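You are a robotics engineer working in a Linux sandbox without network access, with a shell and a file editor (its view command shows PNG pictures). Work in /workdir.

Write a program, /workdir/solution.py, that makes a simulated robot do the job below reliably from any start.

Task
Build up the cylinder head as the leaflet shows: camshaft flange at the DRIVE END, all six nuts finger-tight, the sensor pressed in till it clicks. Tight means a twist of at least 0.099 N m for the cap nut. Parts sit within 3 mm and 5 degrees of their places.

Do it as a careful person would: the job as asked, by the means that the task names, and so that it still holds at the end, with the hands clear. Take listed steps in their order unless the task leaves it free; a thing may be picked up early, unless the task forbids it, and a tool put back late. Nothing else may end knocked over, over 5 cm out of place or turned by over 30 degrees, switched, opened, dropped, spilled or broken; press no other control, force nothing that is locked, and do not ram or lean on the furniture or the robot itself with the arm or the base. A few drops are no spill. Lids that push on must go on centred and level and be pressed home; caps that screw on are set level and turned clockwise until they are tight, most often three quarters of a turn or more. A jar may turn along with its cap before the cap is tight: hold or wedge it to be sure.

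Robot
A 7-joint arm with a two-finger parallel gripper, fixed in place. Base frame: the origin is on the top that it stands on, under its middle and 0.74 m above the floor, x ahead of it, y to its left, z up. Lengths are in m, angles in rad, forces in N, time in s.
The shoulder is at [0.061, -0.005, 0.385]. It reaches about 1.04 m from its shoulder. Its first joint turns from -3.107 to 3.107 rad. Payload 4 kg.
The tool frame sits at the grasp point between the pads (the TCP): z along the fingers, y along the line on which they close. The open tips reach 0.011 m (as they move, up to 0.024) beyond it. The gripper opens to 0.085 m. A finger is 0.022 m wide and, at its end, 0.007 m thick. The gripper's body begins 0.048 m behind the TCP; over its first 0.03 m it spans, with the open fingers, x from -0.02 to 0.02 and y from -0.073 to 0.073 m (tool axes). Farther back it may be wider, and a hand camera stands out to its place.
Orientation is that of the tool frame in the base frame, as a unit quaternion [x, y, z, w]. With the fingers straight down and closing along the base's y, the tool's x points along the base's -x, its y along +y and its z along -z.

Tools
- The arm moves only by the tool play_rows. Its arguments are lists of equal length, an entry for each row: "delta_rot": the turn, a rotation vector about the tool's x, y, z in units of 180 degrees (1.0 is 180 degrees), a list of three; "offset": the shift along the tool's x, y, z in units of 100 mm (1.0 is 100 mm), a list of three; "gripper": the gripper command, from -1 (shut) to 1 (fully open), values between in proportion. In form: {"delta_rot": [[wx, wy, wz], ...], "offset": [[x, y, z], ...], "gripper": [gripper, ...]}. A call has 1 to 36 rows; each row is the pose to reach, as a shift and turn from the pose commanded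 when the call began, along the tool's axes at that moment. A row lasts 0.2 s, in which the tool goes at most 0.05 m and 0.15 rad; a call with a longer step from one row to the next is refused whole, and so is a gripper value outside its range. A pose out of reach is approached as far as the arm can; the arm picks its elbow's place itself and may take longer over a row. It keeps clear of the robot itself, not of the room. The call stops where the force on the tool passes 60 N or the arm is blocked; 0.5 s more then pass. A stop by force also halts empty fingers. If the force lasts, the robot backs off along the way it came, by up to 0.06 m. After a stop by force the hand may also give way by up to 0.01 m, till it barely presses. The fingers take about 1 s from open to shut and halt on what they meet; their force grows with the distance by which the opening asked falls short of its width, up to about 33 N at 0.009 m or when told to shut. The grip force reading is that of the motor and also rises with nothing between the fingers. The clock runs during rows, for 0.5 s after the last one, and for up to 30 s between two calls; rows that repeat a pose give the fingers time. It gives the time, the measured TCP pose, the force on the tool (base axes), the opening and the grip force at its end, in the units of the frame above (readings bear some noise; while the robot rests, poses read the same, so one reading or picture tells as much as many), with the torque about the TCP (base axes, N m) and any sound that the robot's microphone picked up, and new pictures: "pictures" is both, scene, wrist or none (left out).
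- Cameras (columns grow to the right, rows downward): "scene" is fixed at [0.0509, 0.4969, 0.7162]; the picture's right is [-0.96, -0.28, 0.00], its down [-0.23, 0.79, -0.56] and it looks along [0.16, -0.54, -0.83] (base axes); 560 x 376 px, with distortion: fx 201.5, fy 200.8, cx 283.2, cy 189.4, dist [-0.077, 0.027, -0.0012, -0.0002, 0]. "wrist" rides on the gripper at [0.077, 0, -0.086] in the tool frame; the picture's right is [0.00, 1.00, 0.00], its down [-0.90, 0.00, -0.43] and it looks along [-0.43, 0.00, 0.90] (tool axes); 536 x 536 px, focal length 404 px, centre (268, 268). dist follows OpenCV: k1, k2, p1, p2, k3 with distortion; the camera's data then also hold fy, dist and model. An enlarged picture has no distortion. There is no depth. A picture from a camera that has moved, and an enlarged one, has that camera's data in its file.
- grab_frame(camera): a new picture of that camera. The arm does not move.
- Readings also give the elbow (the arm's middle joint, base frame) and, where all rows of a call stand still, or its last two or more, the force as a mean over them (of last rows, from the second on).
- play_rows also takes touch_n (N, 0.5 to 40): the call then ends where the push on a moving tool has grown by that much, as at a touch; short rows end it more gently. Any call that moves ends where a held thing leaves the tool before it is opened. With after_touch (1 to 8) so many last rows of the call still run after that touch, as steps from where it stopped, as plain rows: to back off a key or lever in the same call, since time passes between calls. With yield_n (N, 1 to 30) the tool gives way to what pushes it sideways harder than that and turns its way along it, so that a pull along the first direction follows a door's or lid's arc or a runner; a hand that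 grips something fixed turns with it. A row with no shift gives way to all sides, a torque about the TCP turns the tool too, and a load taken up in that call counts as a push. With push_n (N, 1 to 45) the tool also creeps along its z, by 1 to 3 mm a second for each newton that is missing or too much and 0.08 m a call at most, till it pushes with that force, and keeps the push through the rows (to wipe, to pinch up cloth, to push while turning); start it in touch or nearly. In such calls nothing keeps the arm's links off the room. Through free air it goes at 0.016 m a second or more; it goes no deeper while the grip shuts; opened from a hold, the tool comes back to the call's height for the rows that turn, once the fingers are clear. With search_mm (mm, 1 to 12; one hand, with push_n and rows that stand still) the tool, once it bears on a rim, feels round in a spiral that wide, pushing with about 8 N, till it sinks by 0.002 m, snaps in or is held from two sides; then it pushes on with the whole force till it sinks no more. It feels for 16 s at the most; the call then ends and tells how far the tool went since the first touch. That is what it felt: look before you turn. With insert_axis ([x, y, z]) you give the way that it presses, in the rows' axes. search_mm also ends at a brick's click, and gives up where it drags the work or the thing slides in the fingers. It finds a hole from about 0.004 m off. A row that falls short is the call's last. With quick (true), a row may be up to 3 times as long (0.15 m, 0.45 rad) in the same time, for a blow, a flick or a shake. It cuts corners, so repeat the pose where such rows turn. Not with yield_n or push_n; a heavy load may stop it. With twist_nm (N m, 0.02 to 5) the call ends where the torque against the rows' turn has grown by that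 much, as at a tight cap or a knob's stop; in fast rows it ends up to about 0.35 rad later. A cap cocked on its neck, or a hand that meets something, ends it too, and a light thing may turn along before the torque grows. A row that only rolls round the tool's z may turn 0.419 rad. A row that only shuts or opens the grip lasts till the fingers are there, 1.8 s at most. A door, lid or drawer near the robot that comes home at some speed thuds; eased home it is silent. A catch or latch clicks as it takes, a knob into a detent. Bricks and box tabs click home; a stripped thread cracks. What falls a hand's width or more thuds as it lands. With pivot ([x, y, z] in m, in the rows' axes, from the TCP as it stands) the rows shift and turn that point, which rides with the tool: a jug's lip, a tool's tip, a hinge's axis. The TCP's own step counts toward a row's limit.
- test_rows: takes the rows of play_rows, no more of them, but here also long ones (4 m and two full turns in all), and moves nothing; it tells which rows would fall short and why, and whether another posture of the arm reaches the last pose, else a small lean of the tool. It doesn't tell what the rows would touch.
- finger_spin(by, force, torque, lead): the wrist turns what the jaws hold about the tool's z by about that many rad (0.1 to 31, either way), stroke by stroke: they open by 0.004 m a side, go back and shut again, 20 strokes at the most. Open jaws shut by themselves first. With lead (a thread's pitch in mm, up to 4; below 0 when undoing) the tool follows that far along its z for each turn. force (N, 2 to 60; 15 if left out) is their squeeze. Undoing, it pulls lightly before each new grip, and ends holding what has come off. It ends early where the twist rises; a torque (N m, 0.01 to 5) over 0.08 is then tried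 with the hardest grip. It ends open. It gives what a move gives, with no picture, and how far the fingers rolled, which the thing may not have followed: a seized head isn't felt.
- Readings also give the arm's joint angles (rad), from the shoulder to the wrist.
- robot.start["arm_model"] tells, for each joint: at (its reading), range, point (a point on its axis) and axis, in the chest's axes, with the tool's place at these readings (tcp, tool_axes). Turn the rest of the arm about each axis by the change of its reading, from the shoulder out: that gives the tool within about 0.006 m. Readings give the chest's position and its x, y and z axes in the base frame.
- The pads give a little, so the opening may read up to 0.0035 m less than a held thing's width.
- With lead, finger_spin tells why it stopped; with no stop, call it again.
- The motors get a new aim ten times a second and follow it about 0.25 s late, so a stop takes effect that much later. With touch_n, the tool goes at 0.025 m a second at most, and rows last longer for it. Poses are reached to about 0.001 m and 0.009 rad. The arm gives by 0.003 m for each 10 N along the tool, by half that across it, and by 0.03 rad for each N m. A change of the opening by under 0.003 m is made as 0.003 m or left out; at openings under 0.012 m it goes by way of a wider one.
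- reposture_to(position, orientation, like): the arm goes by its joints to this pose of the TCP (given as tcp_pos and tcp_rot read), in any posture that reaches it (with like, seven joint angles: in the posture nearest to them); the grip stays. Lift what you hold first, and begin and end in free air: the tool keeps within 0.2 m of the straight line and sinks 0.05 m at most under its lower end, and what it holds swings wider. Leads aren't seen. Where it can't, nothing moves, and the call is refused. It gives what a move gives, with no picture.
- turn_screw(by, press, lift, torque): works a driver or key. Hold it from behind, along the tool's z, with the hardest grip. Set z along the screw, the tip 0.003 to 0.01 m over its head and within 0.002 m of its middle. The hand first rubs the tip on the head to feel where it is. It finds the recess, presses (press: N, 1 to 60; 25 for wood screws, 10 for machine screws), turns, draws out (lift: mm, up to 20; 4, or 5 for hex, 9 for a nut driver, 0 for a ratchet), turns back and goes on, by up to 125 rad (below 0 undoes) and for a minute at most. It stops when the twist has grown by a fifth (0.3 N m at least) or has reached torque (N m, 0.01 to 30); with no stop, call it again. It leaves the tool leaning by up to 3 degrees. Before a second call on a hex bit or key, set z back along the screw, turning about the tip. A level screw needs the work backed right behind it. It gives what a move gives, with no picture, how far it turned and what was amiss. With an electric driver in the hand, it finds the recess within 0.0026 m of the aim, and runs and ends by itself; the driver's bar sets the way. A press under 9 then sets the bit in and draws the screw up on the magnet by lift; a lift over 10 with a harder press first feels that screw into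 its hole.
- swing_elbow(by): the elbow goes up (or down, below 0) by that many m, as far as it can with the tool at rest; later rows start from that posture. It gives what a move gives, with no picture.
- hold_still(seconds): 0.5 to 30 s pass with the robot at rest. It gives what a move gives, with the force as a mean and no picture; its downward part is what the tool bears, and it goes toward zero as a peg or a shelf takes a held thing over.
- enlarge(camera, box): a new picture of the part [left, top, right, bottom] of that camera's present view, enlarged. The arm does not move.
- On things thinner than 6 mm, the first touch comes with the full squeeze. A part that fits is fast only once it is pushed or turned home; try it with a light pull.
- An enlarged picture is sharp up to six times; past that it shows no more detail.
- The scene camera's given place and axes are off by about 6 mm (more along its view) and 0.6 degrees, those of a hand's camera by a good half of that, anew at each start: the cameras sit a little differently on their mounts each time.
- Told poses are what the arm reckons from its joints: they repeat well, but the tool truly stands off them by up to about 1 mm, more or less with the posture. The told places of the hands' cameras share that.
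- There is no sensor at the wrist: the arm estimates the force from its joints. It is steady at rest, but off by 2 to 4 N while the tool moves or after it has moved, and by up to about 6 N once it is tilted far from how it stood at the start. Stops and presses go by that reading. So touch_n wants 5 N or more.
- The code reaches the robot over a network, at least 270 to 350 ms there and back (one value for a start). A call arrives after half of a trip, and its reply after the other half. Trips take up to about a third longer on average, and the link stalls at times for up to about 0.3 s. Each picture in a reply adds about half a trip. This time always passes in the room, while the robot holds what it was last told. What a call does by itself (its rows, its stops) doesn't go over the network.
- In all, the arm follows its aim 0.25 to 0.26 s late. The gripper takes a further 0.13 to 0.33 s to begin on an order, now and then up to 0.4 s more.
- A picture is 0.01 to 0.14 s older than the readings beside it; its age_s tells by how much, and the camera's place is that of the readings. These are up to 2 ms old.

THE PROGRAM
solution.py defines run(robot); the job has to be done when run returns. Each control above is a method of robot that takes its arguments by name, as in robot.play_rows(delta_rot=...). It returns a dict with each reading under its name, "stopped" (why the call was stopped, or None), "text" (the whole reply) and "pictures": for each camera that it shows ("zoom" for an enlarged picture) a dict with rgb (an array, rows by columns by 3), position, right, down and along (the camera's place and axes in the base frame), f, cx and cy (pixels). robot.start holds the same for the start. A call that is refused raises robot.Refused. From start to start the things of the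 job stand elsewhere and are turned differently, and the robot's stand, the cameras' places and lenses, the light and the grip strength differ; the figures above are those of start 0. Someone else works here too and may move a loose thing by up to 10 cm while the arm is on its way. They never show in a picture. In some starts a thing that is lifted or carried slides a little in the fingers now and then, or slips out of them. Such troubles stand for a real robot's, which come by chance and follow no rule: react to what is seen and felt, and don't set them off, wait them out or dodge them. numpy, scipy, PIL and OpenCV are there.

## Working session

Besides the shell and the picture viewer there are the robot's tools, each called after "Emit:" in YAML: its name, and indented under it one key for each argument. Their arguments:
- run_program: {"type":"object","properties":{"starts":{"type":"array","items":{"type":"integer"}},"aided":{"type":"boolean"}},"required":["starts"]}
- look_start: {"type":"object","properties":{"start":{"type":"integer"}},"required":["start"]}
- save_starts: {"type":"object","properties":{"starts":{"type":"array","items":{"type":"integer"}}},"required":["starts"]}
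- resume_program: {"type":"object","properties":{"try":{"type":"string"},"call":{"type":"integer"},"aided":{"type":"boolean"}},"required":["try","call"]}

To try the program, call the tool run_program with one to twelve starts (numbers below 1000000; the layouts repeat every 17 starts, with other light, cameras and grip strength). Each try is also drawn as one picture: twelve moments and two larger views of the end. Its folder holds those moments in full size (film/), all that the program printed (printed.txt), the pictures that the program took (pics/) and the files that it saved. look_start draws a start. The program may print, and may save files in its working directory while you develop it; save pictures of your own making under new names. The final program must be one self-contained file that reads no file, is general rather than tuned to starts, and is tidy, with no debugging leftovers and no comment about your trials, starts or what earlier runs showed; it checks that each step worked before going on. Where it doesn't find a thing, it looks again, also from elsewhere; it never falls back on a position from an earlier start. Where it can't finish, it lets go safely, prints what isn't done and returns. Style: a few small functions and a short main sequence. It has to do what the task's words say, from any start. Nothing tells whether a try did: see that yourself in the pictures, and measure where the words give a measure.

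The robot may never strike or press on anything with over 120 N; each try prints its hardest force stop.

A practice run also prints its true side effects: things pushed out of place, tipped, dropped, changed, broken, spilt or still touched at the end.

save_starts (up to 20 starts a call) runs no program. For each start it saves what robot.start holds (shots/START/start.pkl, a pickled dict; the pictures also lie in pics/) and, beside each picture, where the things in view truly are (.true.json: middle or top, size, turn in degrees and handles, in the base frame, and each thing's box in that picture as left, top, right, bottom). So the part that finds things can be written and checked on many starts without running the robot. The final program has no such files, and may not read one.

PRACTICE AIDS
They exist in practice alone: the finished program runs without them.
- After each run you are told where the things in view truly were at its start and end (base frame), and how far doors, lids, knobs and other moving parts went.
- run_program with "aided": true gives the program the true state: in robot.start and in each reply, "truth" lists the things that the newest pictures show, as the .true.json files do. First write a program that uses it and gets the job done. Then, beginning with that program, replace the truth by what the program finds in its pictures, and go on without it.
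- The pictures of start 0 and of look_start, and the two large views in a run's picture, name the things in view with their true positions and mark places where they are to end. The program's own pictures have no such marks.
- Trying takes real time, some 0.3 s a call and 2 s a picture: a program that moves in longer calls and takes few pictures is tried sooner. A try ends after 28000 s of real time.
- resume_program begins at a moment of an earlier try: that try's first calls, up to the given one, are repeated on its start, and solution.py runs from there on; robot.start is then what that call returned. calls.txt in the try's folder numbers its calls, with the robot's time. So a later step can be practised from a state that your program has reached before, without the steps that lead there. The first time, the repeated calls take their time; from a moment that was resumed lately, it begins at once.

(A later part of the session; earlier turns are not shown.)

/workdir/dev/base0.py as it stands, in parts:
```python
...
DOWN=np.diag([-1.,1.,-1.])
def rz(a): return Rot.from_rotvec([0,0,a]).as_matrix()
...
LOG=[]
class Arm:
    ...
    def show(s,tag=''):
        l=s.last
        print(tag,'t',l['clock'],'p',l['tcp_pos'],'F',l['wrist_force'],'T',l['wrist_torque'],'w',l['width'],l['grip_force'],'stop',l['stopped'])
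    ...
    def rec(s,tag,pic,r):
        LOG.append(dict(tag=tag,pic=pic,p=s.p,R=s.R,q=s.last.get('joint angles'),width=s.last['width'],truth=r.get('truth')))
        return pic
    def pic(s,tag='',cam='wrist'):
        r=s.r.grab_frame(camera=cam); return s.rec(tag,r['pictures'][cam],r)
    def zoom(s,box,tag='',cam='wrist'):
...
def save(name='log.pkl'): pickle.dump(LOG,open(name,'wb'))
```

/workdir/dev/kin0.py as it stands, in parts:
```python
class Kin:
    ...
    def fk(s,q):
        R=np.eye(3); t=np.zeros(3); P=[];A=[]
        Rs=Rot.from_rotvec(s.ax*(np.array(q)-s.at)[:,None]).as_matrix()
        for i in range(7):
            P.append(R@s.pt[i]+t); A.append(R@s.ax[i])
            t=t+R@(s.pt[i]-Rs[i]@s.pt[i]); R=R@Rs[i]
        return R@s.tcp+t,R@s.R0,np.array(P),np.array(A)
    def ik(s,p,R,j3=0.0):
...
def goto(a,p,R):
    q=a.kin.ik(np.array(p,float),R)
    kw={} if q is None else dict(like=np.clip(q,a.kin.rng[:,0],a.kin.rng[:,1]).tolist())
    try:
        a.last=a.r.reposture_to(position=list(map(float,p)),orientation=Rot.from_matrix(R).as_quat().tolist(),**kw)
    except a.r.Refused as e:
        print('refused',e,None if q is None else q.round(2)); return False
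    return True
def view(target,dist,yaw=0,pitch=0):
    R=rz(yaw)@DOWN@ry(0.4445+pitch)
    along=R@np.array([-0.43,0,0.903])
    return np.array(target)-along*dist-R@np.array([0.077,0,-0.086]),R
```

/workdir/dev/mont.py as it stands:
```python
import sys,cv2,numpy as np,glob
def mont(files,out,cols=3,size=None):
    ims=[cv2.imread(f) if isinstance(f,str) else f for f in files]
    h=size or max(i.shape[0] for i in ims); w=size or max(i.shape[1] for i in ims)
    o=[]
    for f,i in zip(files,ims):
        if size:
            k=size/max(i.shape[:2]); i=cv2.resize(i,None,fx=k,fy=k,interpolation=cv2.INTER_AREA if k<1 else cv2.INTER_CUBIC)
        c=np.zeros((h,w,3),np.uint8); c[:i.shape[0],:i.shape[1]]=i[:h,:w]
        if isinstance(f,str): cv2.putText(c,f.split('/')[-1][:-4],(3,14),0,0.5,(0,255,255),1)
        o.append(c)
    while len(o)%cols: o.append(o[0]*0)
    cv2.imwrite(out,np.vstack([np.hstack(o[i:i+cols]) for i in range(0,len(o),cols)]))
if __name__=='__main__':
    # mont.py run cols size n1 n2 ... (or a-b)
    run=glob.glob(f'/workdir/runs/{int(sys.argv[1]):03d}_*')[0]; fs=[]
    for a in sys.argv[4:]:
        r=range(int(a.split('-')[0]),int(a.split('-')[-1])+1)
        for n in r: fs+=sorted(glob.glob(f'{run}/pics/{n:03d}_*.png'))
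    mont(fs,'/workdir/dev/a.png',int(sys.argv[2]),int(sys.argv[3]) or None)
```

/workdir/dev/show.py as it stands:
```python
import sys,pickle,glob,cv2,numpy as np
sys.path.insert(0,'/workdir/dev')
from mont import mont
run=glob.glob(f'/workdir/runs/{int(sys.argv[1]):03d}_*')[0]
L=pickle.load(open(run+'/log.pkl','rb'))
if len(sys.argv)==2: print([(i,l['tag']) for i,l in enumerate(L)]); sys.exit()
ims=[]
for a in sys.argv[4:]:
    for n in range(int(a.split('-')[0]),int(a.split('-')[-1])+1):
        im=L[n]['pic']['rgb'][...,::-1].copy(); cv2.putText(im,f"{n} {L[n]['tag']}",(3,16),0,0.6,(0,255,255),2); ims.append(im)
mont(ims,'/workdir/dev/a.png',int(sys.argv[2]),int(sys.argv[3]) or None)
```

View /workdir/dev/a.png

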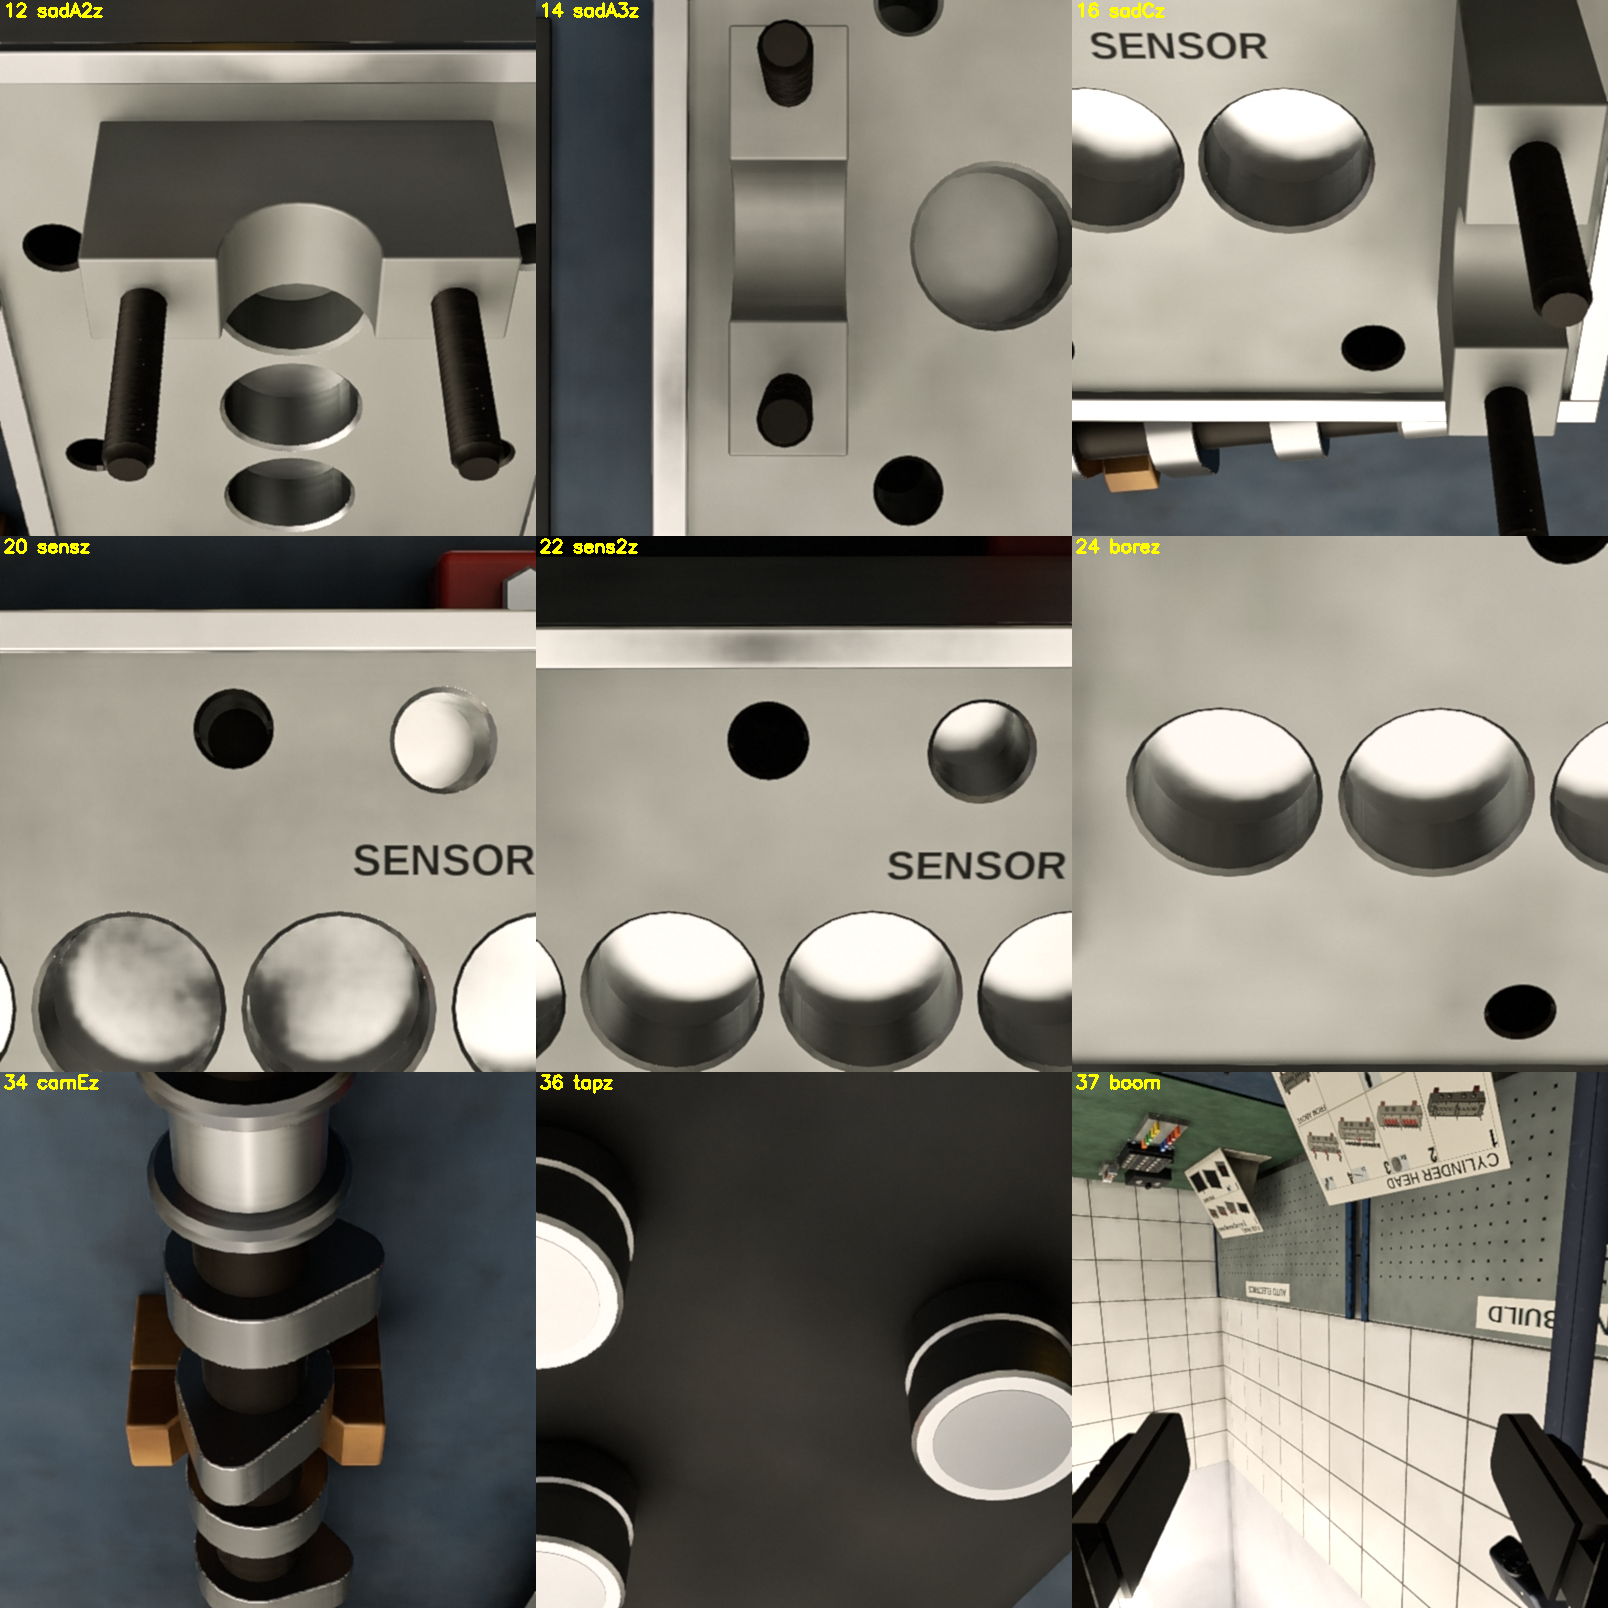

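```bash
cd /workdir; cat > dev/geo.py <<'E'
import numpy as np,cv2,pickle,glob
from scipy.spatial.transform import Rotation as Rot
from scipy.optimize import least_squares
np.set_printoptions(precision=4,suppress=True,linewidth=160)
def load(n): return pickle.load(open(glob.glob(f'/workdir/runs/{n:03d}_*')[0]+'/log.pkl','rb'))
def cam(pic,d=np.zeros(6)):
    R=np.array([pic['right'],pic['down'],pic['along']]).T
    u,_,v=np.linalg.svd(R); R=u@v
    return np.array(pic['position'])+R@d[:3],R@Rot.from_rotvec(d[3:6]).as_matrix()
def proj(pic,P,d=np.zeros(6)):
    c,R=cam(pic,d); q=(np.asarray(P)-c)@R
    return q[...,:2]/q[...,2:]*pic['f']+[pic['cx']-0.5,pic['cy']-0.5]
def ray(pic,uv,d=np.zeros(6)):
    c,R=cam(pic,d); uv=np.asarray(uv,float)
    x=(uv-[pic['cx']-0.5,pic['cy']-0.5])/pic['f']
    return c,np.concatenate([x,np.ones(x.shape[:-1]+(1,))],-1)@R.T
def back(pic,uv,z,d=np.zeros(6)):
    c,r=ray(pic,uv,d); return c+r*((z-c[2])/r[...,2:])
def tri(obs,d=np.zeros(6)):
    A=0;b=0
    for pic,uv in obs:
        c,r=ray(pic,uv,d); r/=np.linalg.norm(r); M=np.eye(3)-np.outer(r,r); A=A+M;b=b+M@c
    return np.linalg.solve(A,b)
def blobs(rgb):
    g=rgb.astype(np.float32).mean(2); m=(g<45).astype(np.uint8)
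    n,lab,st,ce=cv2.connectedComponentsWithStats(m); out=[]
    for i in range(1,n):
        x,y,w,h,a=st[i]
        if a<60 or a>2500 or a<0.68*w*h or max(w,h)>1.5*min(w,h) or x<5 or y<5 or x+w>531 or y+h>531: continue
        sl=np.s_[y-5:y+h+5,x-5:x+w+5]; mm=(lab[sl]==i).astype(np.uint8)
        ring=cv2.dilate(mm,np.ones((9,9)))-cv2.dilate(mm,np.ones((5,5)))
        v=g[sl][ring>0]
        if v.min()<0.6*np.median(v) or np.median(v)<90: continue
        bg=np.median(v); wt=np.clip((0.8*bg-g[sl])/(0.5*bg),0,1)*cv2.dilate(mm,np.ones((5,5)))
        yy,xx=np.mgrid[sl]; out.append([(wt*xx).sum()/wt.sum(),(wt*yy).sum()/wt.sum(),np.sqrt(wt.sum()/np.pi)])
    return np.array(out).reshape(-1,3)
E
cat > dev/t.py <<'E'
exec(open('dev/geo.py').read())
L=load(5); V=[l for l in L if not l['tag'].endswith('z')][:17]
B=[blobs(l['pic']['rgb']) for l in V]
best=None
for z in np.arange(0.06,0.12,0.002):
    P=np.vstack([back(l['pic'],b[:,:2],z) for l,b in zip(V,B)])
    D=np.linalg.norm(P[:,None]-P,axis=2); s=np.exp(-(D/0.005)**2).sum()
    if best is None or s>best[0]: best=(s,z,P,D)
s,z,P,D=best; print(z)
C=[]
for i in np.argsort(-(D<0.012).sum(1)):
    if (D[i]<0.012).sum()>=4 and all(np.linalg.norm(P[i]-c)>0.02 for c in C): C.append(P[D[i]<0.012].mean(0))
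C=np.array(sorted(C,key=lambda c:(c[0]>0.33,c[1]))); print(C)
obs=[]
for k,(l,b) in enumerate(zip(V,B)):
    for u in b:
        d=np.linalg.norm(back(l['pic'],u[:2],z)-C,axis=1)
        if d.min()<0.012: obs.append((k,d.argmin(),u[:2]))
def res(x):
    return np.concatenate([proj(V[k]['pic'],x[6:].reshape(-1,3)[j],x[:6])-u for k,j,u in obs])
r=least_squares(res,np.r_[np.zeros(6),C.ravel()],x_scale=0.001)
print(len(obs),'rms',np.sqrt((r.fun**2).mean()),r.x[:6]); print(r.x[6:].reshape(-1,3))
print('sd',np.sqrt(np.diag(np.linalg.inv(r.jac.T@r.jac)))[:9]*r.fun.std())
e=r.fun.reshape(-1,2)
for k in range(len(V)):
    s=[i for i,o in enumerate(obs) if o[0]==k]
    if s: print(V[k]['tag'],len(s),e[s].mean(0),e[s].std(0))
np.save('dev/d5.npy',r.x[:6])
E
python3 dev/t.py
```

```text
0.10000000000000003
[[0.2775 0.0943 0.1   ]
 [0.2773 0.1657 0.1   ]
 [0.277  0.3551 0.1   ]
 [0.2772 0.4266 0.1   ]
 [0.3744 0.0939 0.1   ]
 [0.3743 0.1653 0.1   ]
 [0.3744 0.2603 0.1   ]
 [0.3746 0.3552 0.1   ]
 [0.3744 0.427  0.1   ]]
98 rms 0.1975112948208474 [ 0.0001 -0.0003  0.0082  0.004  -0.0021 -0.0015]
[[0.2782 0.0951 0.0938]
 [0.2778 0.1662 0.0947]
 [0.2776 0.3543 0.0948]
 [0.2776 0.4255 0.0947]
 [0.3739 0.0952 0.0948]
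 [0.3739 0.1663 0.0949]
 [0.3738 0.2603 0.0949]
 [0.3737 0.3543 0.0952]
 [0.3736 0.4254 0.0951]]
sd [0.0001 0.0001 0.0001 0.0003 0.0004 0.0002 0.0001 0.0001 0.0002]
cal0 5 [0.2953 0.0556] [0.0861 0.0237]
cal1 7 [0.0114 0.0523] [0.0419 0.0317]
cal2 7 [-0.4663 -0.0848] [0.1164 0.0524]
cal3 6 [0.0185 0.0098] [0.0247 0.0415]
cal4 7 [ 0.0798 -0.1705] [0.016  0.0858]
cal5 8 [-0.2845  0.3281] [0.1245 0.0889]
cal6 8 [0.0313 0.2269] [0.0634 0.0756]
cal7 8 [-0.0849 -0.1089] [0.0636 0.2018]
cal8 8 [ 0.1214 -0.2802] [0.0798 0.0537]
cal9 9 [ 0.028  -0.1421] [0.0371 0.0542]
cal10 7 [ 0.2309 -0.0059] [0.0523 0.053 ]
sadA3 3 [0.0344 0.2331] [0.0689 0.0732]
sadC 3 [-0.1742  0.0337] [0.1429 0.1049]
sadC3 4 [ 0.2826 -0.0036] [0.1143 0.0384]
sens 4 [0.1116 0.1065] [0.046  0.0399]
sens2 4 [-0.0923 -0.0733] [0.0568 0.0351]
```

```bash
cd /workdir; cat >> dev/geo.py <<'E'
def ortho(pic,O,X,Y,ur,vr,res,d=np.zeros(6),grid=0.01):
    u=np.arange(ur[0],ur[1],res); v=np.arange(vr[1],vr[0],-res)
    P=np.array(O)+u[None,:,None]*np.array(X)+v[:,None,None]*np.array(Y)
    m=proj(pic,P,d).astype(np.float32)
    im=cv2.remap(pic['rgb'],m[...,0],m[...,1],cv2.INTER_CUBIC)[...,::-1].copy()
    if grid:
        im=(255*(im/255.)**0.7).astype(np.uint8); o=im.copy()
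        for g in np.arange(np.ceil(ur[0]/grid),ur[1]/grid):
            x=int(round((g*grid-ur[0])/res)); cv2.line(o,(x,0),(x,9999),(0,255,0),1); cv2.putText(im,str(int(round(g*grid*1000))),(x+1,10),0,0.36,(0,0,255),1)
        for g in np.arange(np.ceil(vr[0]/grid),vr[1]/grid):
            y=int(round((vr[1]-g*grid)/res)); cv2.line(o,(0,y),(9999,y),(0,255,0),1); cv2.putText(im,str(int(round(g*grid*1000))),(1,y-1),0,0.36,(0,0,255),1)
        im=cv2.addWeighted(im,0.75,o,0.25,0)
    return im
E
cat > dev/t.py <<'E'
exec(open('dev/geo.py').read())
L=load(5); d=np.load('dev/d5.npy'); O=np.array([0.3257,0.2603,0]); X=np.array([0,1.,0]);Y=np.array([-1.,0,0]);Z=np.array([0,0,1.])
def H(P): return ((P-O)@np.array([X,Y,Z]).T*1000).round(1)
p=lambda i:L[i]['pic']
print('stud top',H(tri([(p(12),(128,469)),(p(14),(786-536,43))],d)),H(tri([(p(12),(478,469)),(p(14),(785-536,421))],d)))
print('saddle corner',H(tri([(p(12),(80,259)),(p(14),(731-536,25))],d)),H(tri([(p(12),(521,257)),(p(14),(730-536,455))],d)))
print('saddle in',H(tri([(p(12),(217,259)),(p(14),(731-536,159))],d)),H(tri([(p(12),(383,258)),(p(14),(731-536,321))],d)))
print('sensor',H(back(p(20),(443.5,740-536),0.095,d)),H(back(p(22),(982-536,751-536),0.095,d)),H(back(p(20),(390,740-536),0.095,d)),H(back(p(20),(497,740-536),0.095,d)))
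a=ortho(p(0),O+Z*0.095,X,Y,(-0.22,0.02),(-0.08,0.08),0.0003,d)
b=ortho(p(1),O+Z*0.095,X,Y,(-0.02,0.22),(-0.08,0.08),0.0003,d)
c=ortho(p(20),O+Z*0.095,X,Y,(0.05,0.15),(-0.015,0.075),0.000125,d,0.005)
e=ortho(p(12),O+X*-0.196,-Y,Z,(-0.05,0.05),(0.085,0.175),0.000125,d,0.005)
w=1600
cv2.imwrite('dev/a.png',np.vstack([np.hstack([a,b])[:,:w],np.hstack([c[:720],e[:720]])[:,:w]]))
E
python3 dev/t.py
```

```text
stud top [-194.    -0.4  177.8] [-194.6   -0.3  176.9]
saddle corner [-207.7   -0.6  157.8] [-208.5   -0.9  157.2]
saddle in [-199.3    0.1  135. ] [-199.5    0.   134.5]
sensor [130.   46.1  95. ] [130.1  46.2  95. ] [120.8  46.1  95. ] [139.2  46.1  95. ]
```

View /workdir/dev/a.png

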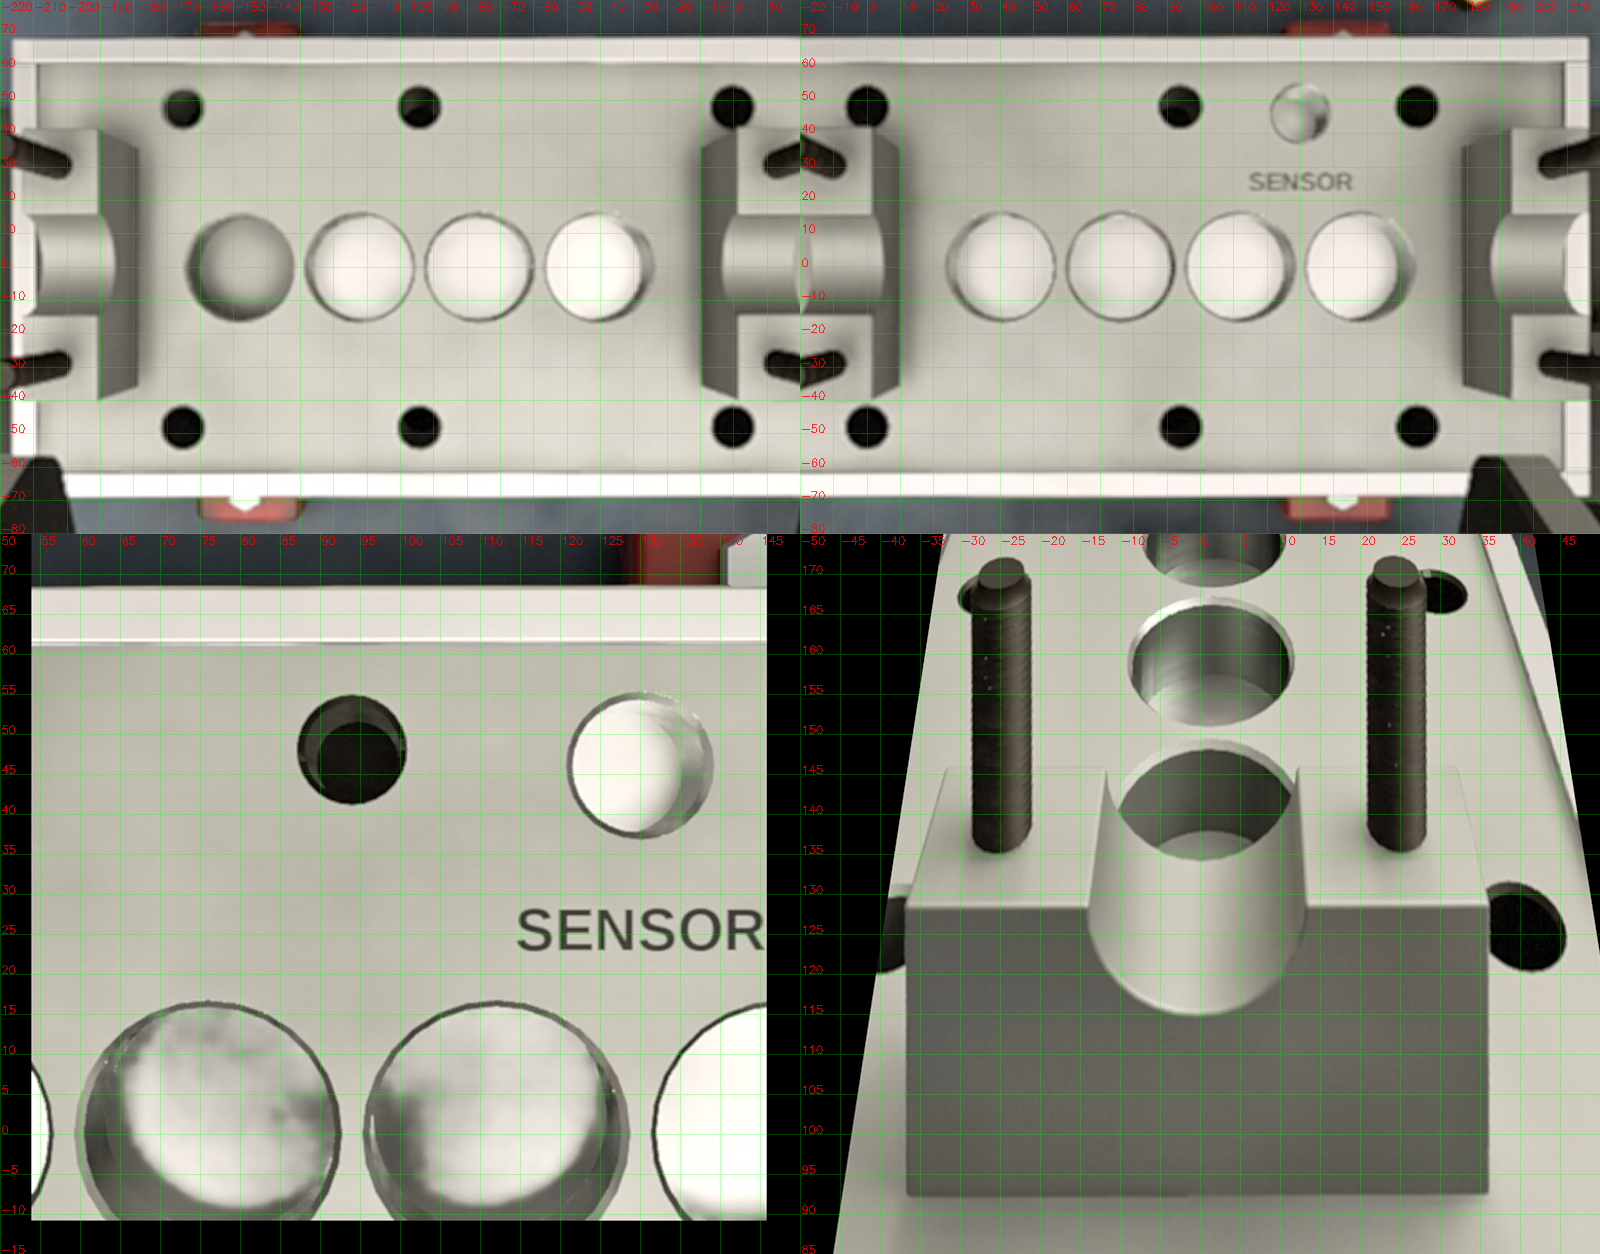

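```bash
cd /workdir; cat > dev/t.py <<'E'
exec(open('dev/geo.py').read())
L=load(5); d=np.load('dev/d5.npy'); O=np.array([0.3257,0.2603,0]); X=np.array([0,1.,0]);Y=np.array([-1.,0,0]);Z=np.array([0,0,1.])
def H(P): return ((P-O)@np.array([X,Y,Z]).T*1000).round(1)
p=lambda i:L[i]['pic']
print('stud top',H(tri([(p(12),(478,469)),(p(14),(786-536,43))],d)),H(tri([(p(12),(128,469)),(p(14),(785-536,421))],d)))
print('saddle corner',H(tri([(p(12),(521,257)),(p(14),(731-536,25))],d)),H(tri([(p(12),(80,259)),(p(14),(730-536,455))],d)))
print('saddle in',H(tri([(p(12),(383,258)),(p(14),(731-536,159))],d)),H(tri([(p(12),(217,259)),(p(14),(731-536,321))],d)))
C=np.array([0.476,0.246,0.034]); a=np.radians(98); X=np.array([np.cos(a),np.sin(a),0]); Y=np.cross(Z,X)
ims=[ortho(p(28),C,X,Y,(-0.23,-0.11),(-0.04,0.04),0.00015,d,0.005),ortho(p(29),C,X,Y,(-0.12,0.0),(-0.04,0.04),0.00015,d,0.005),
ortho(p(31),C,X,Y,(-0.01,0.11),(-0.04,0.04),0.00015,d,0.005),ortho(p(32),C,X,Y,(0.105,0.225),(-0.04,0.04),0.00015,d,0.005)]
ims=[i[:533,:800] for i in ims]
cv2.imwrite('dev/a.png',np.vstack([np.hstack(ims[:2]),np.hstack(ims[2:])]))
E
python3 dev/t.py
```

```text
stud top [-188.    26.4  164.6] [-188.   -25.7  164.7]
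saddle corner [-197.8   36.2  130. ] [-197.7  -35.6  130.5]
saddle in [-197.7   13.7  130.2] [-197.6  -13.3  130.4]
```

View /workdir/dev/a.png

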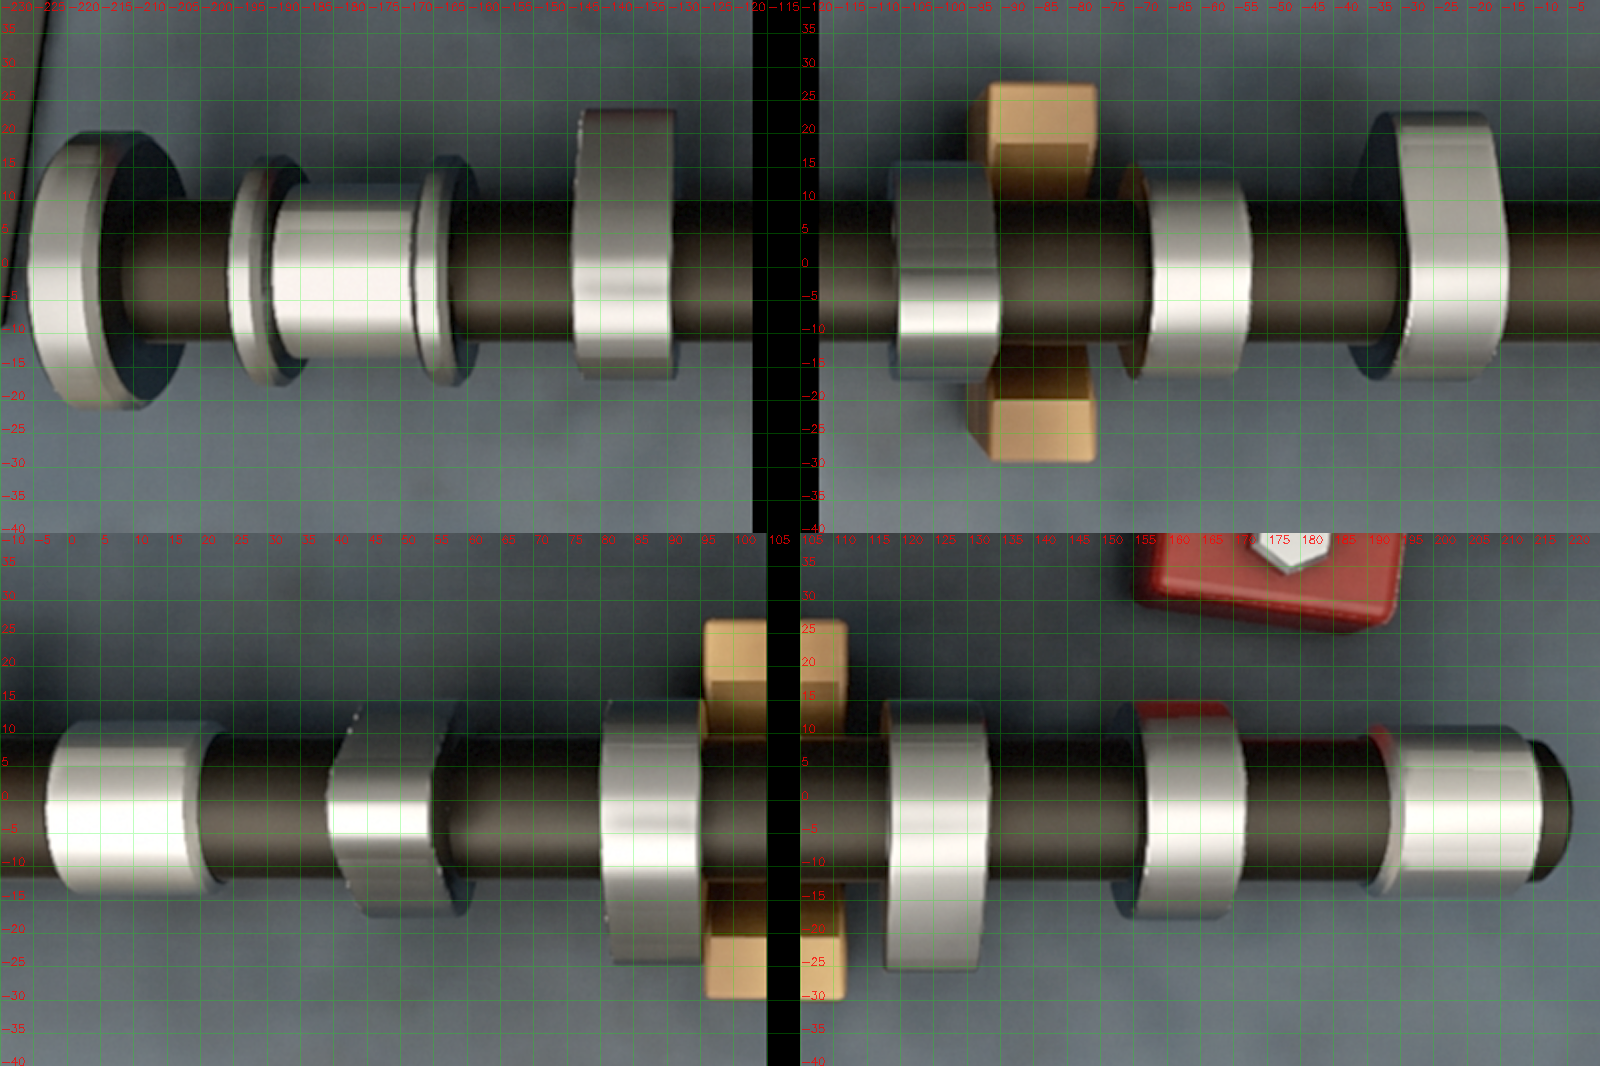

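```bash
cd /workdir
cat >> dev/kin0.py <<'E'
def follow(a,poses,**kw):
    for i in range(0,len(poses),36):
        p0,R0=a.p,a.R; ch=poses[i:i+36]
        a.last=a.r.play_rows(delta_rot=[(Rot.from_matrix(R0.T@R).as_rotvec()/np.pi).tolist() for p,R in ch],offset=[(R0.T@(p-p0)*10).tolist() for p,R in ch],gripper=[a.g]*len(ch),**kw)
        if a.last['stopped']: break
    return a.last
def travel(a,p,R):
    q0=a.kin.ik(a.p,a.R); q1=a.kin.ik(np.array(p,float),R)
    j7=a.last['joint angles'][6]; q0[6]+=2*np.pi*np.round((j7-q0[6])/(2*np.pi))
    fine=[a.kin.fk(q0+(q1-q0)*f)[:2] for f in np.linspace(0,1,200)]
    s=np.cumsum([0]+[max(np.linalg.norm(x[0]-y[0])/0.045,np.linalg.norm(Rot.from_matrix(x[1].T@y[1]).as_rotvec())/0.135) for x,y in zip(fine,fine[1:])])
    n=int(np.ceil(s[-1]))
    fr=np.interp(np.arange(1,n+1)*s[-1]/n,s,np.linspace(0,1,200))
    poses=[a.kin.fk(q0+(q1-q0)*f)[:2] for f in fr]
    follow(a,poses+poses[-1:])
    print('  want',q1.round(2),'got',a.last['joint angles'],'err',((a.p-p)*1000).round(1),(Rot.from_matrix(a.R@R.T).as_rotvec()*1000).round(0),a.last['stopped'],[l for l in a.last['text'].split('\n') if 'short' in l])
E
cat > dev/e3.py <<'E'
def run(robot):
    a=Arm(robot); a.kin=Kin(robot.start)
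    print(robot.start['joint angles'])
    a.rec('start',robot.start['pictures']['wrist'],robot.start); a.rec('scene',robot.start['pictures']['scene'],robot.start)
    LOG[0]['start']=robot.start
    sc=robot.start['pictures']['scene']['position']
    S=np.array([0.06,0,0])
    for az in (-1.1,-0.4,0.3,1.0):
        t=S+0.43*np.array([np.cos(az),np.sin(az),0])
        travel(a,*view(t,0.5,az-1.57,0.0)); a.pic(f'fan{az}')
    save()
E
cat dev/base0.py dev/kin0.py dev/e3.py > solution.py
cat > dev/e4.py <<'E'
def run(robot):
    a=Arm(robot); a.kin=Kin(robot.start)
    sc=np.array(robot.start['pictures']['scene']['position']); sg=np.sign(sc[1])
    for c,t in (([0.55,-0.25*sg,0.55],(sc+[0,0.15*sg,0.8])/2),([0.55,0.0,0.45],sc)):
        c=np.array(c); al=t-c; al/=np.linalg.norm(al); r=np.cross(al,[0,0,1.]); r/=np.linalg.norm(r); dn=np.cross(al,r)
        Rc=np.array([r,dn,al]).T; M=np.array([[0,1,0],[-0.903,0,-0.43],[-0.43,0,0.903]]).T
        R=Rot.from_matrix(Rc@M.T).as_matrix(); p=c-R@[0.077,0,-0.086]
        a.last=robot.reposture_to(position=p.tolist(),orientation=Rot.from_matrix(R).as_quat().tolist()); a.show(); a.pic('boom')
    # does the arm know about the camera?
    for dz in (0.0,-0.1,-0.2,-0.3):
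        p=sc+[0,0,dz-0.1]; R=rz(2.0)@DOWN
        d=a.R.T@(p-a.p); w=Rot.from_matrix(a.R.T@R).as_rotvec()
        print(dz,robot.test_rows(delta_rot=[(w/np.pi).tolist()],offset=[(d*10).tolist()],gripper=[1])['text'])
    save()
E
cat dev/base0.py dev/kin0.py dev/e4.py > solution.py
```

```text
(no output)
```

Emit:
run_program:
  starts: [12,16,6]

```text
start 12: the program crashed; ended at 0 s after 1 calls; force stops 0; side effects: none; picture: runs/006_start12/film.png
truly, at the start (base frame, m): bucket tappet middle [0.121, -0.492, 0.013], turned 4.0 degrees; bucket tappet middle [0.274, -0.424, 0.016], turned -104.0 degrees; bucket tappet middle [0.196, -0.312, 0.016], turned -26.0 degrees; bucket tappet middle [0.248, -0.342, 0.016], turned -95.0 degrees; bucket tappet middle [0.116, -0.279, 0.016], turned -139.0 degrees; bucket tappet middle [0.052, -0.386, 0.013], turned 74.0 degrees; bucket tappet middle [0.202, -0.526, 0.013], turned 177.0 degrees; bucket tappet middle [0.146, -0.385, 0.016], turned 9.0 degrees; camshaft middle [0.513, -0.149, 0.034], turned 38.0 degrees; bearing cap middle [0.888, 0.218, 0.011], turned -111.0 degrees; bearing cap middle [0.73, 0.339, 0.011], turned -75.0 degrees; bearing cap middle [0.827, 0.135, 0.014], turned -8.0 degrees; cap nut middle [0.719, -0.001, 0.007], turned 144.0 degrees; cap nut middle [0.675, 0.09, 0.009], turned 101.0 degrees; cap nut middle [0.758, 0.08, 0.009], turned -94.0 degrees; cap nut middle [0.707, 0.109, 0.009], turned -103.0 degrees
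truly, at the end (base frame, m): bucket tappet middle [0.121, -0.492, 0.013], turned 4.0 degrees; bucket tappet middle [0.274, -0.424, 0.016], turned -104.0 degrees; bucket tappet middle [0.196, -0.312, 0.016], turned -26.0 degrees; bucket tappet middle [0.248, -0.342, 0.016], turned -95.0 degrees; bucket tappet middle [0.116, -0.279, 0.016], turned -139.0 degrees; bucket tappet middle [0.052, -0.386, 0.013], turned 74.0 degrees; bucket tappet middle [0.202, -0.526, 0.013], turned 177.0 degrees; bucket tappet middle [0.146, -0.385, 0.016], turned 9.0 degrees; camshaft middle [0.513, -0.149, 0.034], turned 38.0 degrees; bearing cap middle [0.888, 0.218, 0.011], turned -111.0 degrees; bearing cap middle [0.73, 0.339, 0.011], turned -75.0 degrees; bearing cap middle [0.827, 0.135, 0.014], turned -8.0 degrees; cap nut middle [0.719, -0.001, 0.007], turned 144.0 degrees; cap nut middle [0.675, 0.09, 0.009], turned 101.0 degrees; cap nut middle [0.758, 0.08, 0.009], turned -94.0 degrees; cap nut middle [0.707, 0.109, 0.009], turned -103.0 degrees
Traceback (most recent call last):
  File "solution.py", line 108, in run
    a.last=robot.reposture_to(position=p.tolist(),orientation=Rot.from_matrix(R).as_quat().tolist()); a.show(); a.pic('boom')
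           ~~~~~~~~~~~~~~~~~~^^^^^^^^^^^^^^^^^^^^^^^^^^^^^^^^^^^^^^^^^^^^^^^^^^^^^^^^^^^^^^^^^^^^^^^
Refused: it found no way there; nothing moved

start 16: the program crashed; ended at 0 s after 1 calls; force stops 0; side effects: none; picture: runs/006_start16/film.png
truly, at the start (base frame, m): bucket tappet middle [0.178, -0.209, 0.013], turned 43.0 degrees; bucket tappet middle [0.439, -0.268, 0.013], turned 122.0 degrees; bucket tappet middle [0.467, -0.116, 0.016], turned 12.0 degrees; bucket tappet middle [0.201, -0.056, 0.013], turned 96.0 degrees; bucket tappet middle [0.369, -0.139, 0.016], turned -6.0 degrees; bucket tappet middle [0.291, -0.293, 0.013], turned -177.0 degrees; bucket tappet middle [0.487, -0.333, 0.013], turned 42.0 degrees; bucket tappet middle [0.369, -0.283, 0.013], turned 66.0 degrees; camshaft middle [0.506, 0.197, 0.034], turned 85.0 degrees; bearing cap middle [0.366, 0.514, 0.014], turned 156.0 degrees; bearing cap middle [0.478, 0.722, 0.011], turned -119.0 degrees; bearing cap middle [0.473, 0.624, 0.014], turned 180.0 degrees; cap nut middle [0.461, 0.553, 0.009], turned 129.0 degrees; cap nut middle [0.309, 0.521, 0.009], turned 3.0 degrees; cap nut middle [0.447, 0.506, 0.009], turned 13.0 degrees; cap nut middle [0.369, 0.576, 0.009], turned 95.0 degrees
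truly, at the end (base frame, m): bucket tappet middle [0.178, -0.209, 0.013], turned 43.0 degrees; bucket tappet middle [0.439, -0.268, 0.013], turned 122.0 degrees; bucket tappet middle [0.467, -0.116, 0.016], turned 12.0 degrees; bucket tappet middle [0.201, -0.056, 0.013], turned 96.0 degrees; bucket tappet middle [0.369, -0.139, 0.016], turned -6.0 degrees; bucket tappet middle [0.291, -0.293, 0.013], turned -177.0 degrees; bucket tappet middle [0.487, -0.333, 0.013], turned 42.0 degrees; bucket tappet middle [0.369, -0.283, 0.013], turned 66.0 degrees; camshaft middle [0.506, 0.197, 0.034], turned 85.0 degrees; bearing cap middle [0.366, 0.514, 0.014], turned 156.0 degrees; bearing cap middle [0.478, 0.722, 0.011], turned -119.0 degrees; bearing cap middle [0.473, 0.624, 0.014], turned 180.0 degrees; cap nut middle [0.461, 0.553, 0.009], turned 129.0 degrees; cap nut middle [0.309, 0.521, 0.009], turned 3.0 degrees; cap nut middle [0.447, 0.506, 0.009], turned 13.0 degrees; cap nut middle [0.369, 0.576, 0.009], turned 95.0 degrees
Traceback (most recent call last):
  File "solution.py", line 108, in run
    a.last=robot.reposture_to(position=p.tolist(),orientation=Rot.from_matrix(R).as_quat().tolist()); a.show(); a.pic('boom')
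           ~~~~~~~~~~~~~~~~~~^^^^^^^^^^^^^^^^^^^^^^^^^^^^^^^^^^^^^^^^^^^^^^^^^^^^^^^^^^^^^^^^^^^^^^^
Refused: it found no way there; nothing moved

start 6: the program crashed; ended at 0 s after 1 calls; force stops 0; side effects: none; picture: runs/006_start6/film.png
truly, at the start (base frame, m): bucket tappet middle [0.512, -0.235, 0.013], turned -58.0 degrees; bucket tappet middle [0.392, -0.046, 0.016], turned -86.0 degrees; bucket tappet middle [0.468, -0.1, 0.016], turned 102.0 degrees; bucket tappet middle [0.34, -0.138, 0.016], turned 154.0 degrees; bucket tappet middle [0.197, -0.23, 0.013], turned -148.0 degrees; bucket tappet middle [0.402, -0.129, 0.016], turned 166.0 degrees; bucket tappet middle [0.545, -0.08, 0.013], turned 14.0 degrees; bucket tappet middle [0.43, -0.253, 0.013], turned -22.0 degrees; camshaft middle [0.476, 0.246, 0.034], turned 98.0 degrees; bearing cap middle [0.374, 0.547, 0.014], turned -60.0 degrees; bearing cap middle [0.355, 0.77, 0.011], turned -111.0 degrees; bearing cap middle [0.252, 0.744, 0.011], turned -127.0 degrees; camshaft sensor middle [0.147, -0.017, 0.011], turned -14.0 degrees; sensor stand middle [0.342, -0.027, 0.012], turned 90.0 degrees; camshaft rest middle [0.475, 0.256, 0.019], turned 98.0 degrees
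truly, at the end (base frame, m): bucket tappet middle [0.512, -0.235, 0.013], turned -58.0 degrees; bucket tappet middle [0.392, -0.046, 0.016], turned -86.0 degrees; bucket tappet middle [0.468, -0.1, 0.016], turned 102.0 degrees; bucket tappet middle [0.34, -0.138, 0.016], turned 154.0 degrees; bucket tappet middle [0.197, -0.23, 0.013], turned -148.0 degrees; bucket tappet middle [0.402, -0.129, 0.016], turned 166.0 degrees; bucket tappet middle [0.545, -0.08, 0.013], turned 14.0 degrees; bucket tappet middle [0.43, -0.253, 0.013], turned -22.0 degrees; camshaft middle [0.476, 0.246, 0.034], turned 98.0 degrees; bearing cap middle [0.374, 0.547, 0.014], turned -60.0 degrees; bearing cap middle [0.355, 0.77, 0.011], turned -111.0 degrees; bearing cap middle [0.252, 0.744, 0.011], turned -127.0 degrees; camshaft sensor middle [0.147, -0.017, 0.011], turned -14.0 degrees; sensor stand middle [0.342, -0.027, 0.012], turned 90.0 degrees; camshaft rest middle [0.475, 0.256, 0.019], turned 98.0 degrees
Traceback (most recent call last):
  File "solution.py", line 108, in run
    a.last=robot.reposture_to(position=p.tolist(),orientation=Rot.from_matrix(R).as_quat().tolist()); a.show(); a.pic('boom')
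           ~~~~~~~~~~~~~~~~~~^^^^^^^^^^^^^^^^^^^^^^^^^^^^^^^^^^^^^^^^^^^^^^^^^^^^^^^^^^^^^^^^^^^^^^^
Refused: it found no way there; nothing moved
```

```bash
cd /workdir; cat > dev/e4.py <<'E'
def run(robot):
    a=Arm(robot); a.kin=Kin(robot.start)
    sc=np.array(robot.start['pictures']['scene']['position']); sg=np.sign(sc[1])
    for c,t in (([0.55,-0.05*sg,0.45],sc+[-0.1,-0.1*sg,0.1]),):
        c=np.array(c); al=t-c; al/=np.linalg.norm(al); r=np.cross(al,[0,0,1.]); r/=np.linalg.norm(r); dn=np.cross(al,r)
        M=np.array([[0,1,0],[-0.903,0,-0.43],[-0.43,0,0.903]]).T
        for roll in (3.14,2.5,-2.5,2,-2,1.5,-1.5,1,-1):
            Rc=np.array([r,dn,al]).T@rz(roll)
            R=Rot.from_matrix(Rc@M.T).as_matrix(); p=c-R@[0.077,0,-0.086]
            if goto(a,p,R): a.show(); a.pic('boom'); break
    for dz in (0.0,-0.1,-0.2,-0.3):
        p=sc+[0,0,dz-0.1]; R=rz(2.0)@DOWN
        d=a.R.T@(p-a.p); w=Rot.from_matrix(a.R.T@R).as_rotvec()
        print(dz,robot.test_rows(delta_rot=[(w/np.pi).tolist()],offset=[(d*10).tolist()],gripper=[1])['text'])
    save()
E
cat dev/base0.py dev/kin0.py dev/e4.py > solution.py
```

```text
(no output)
```

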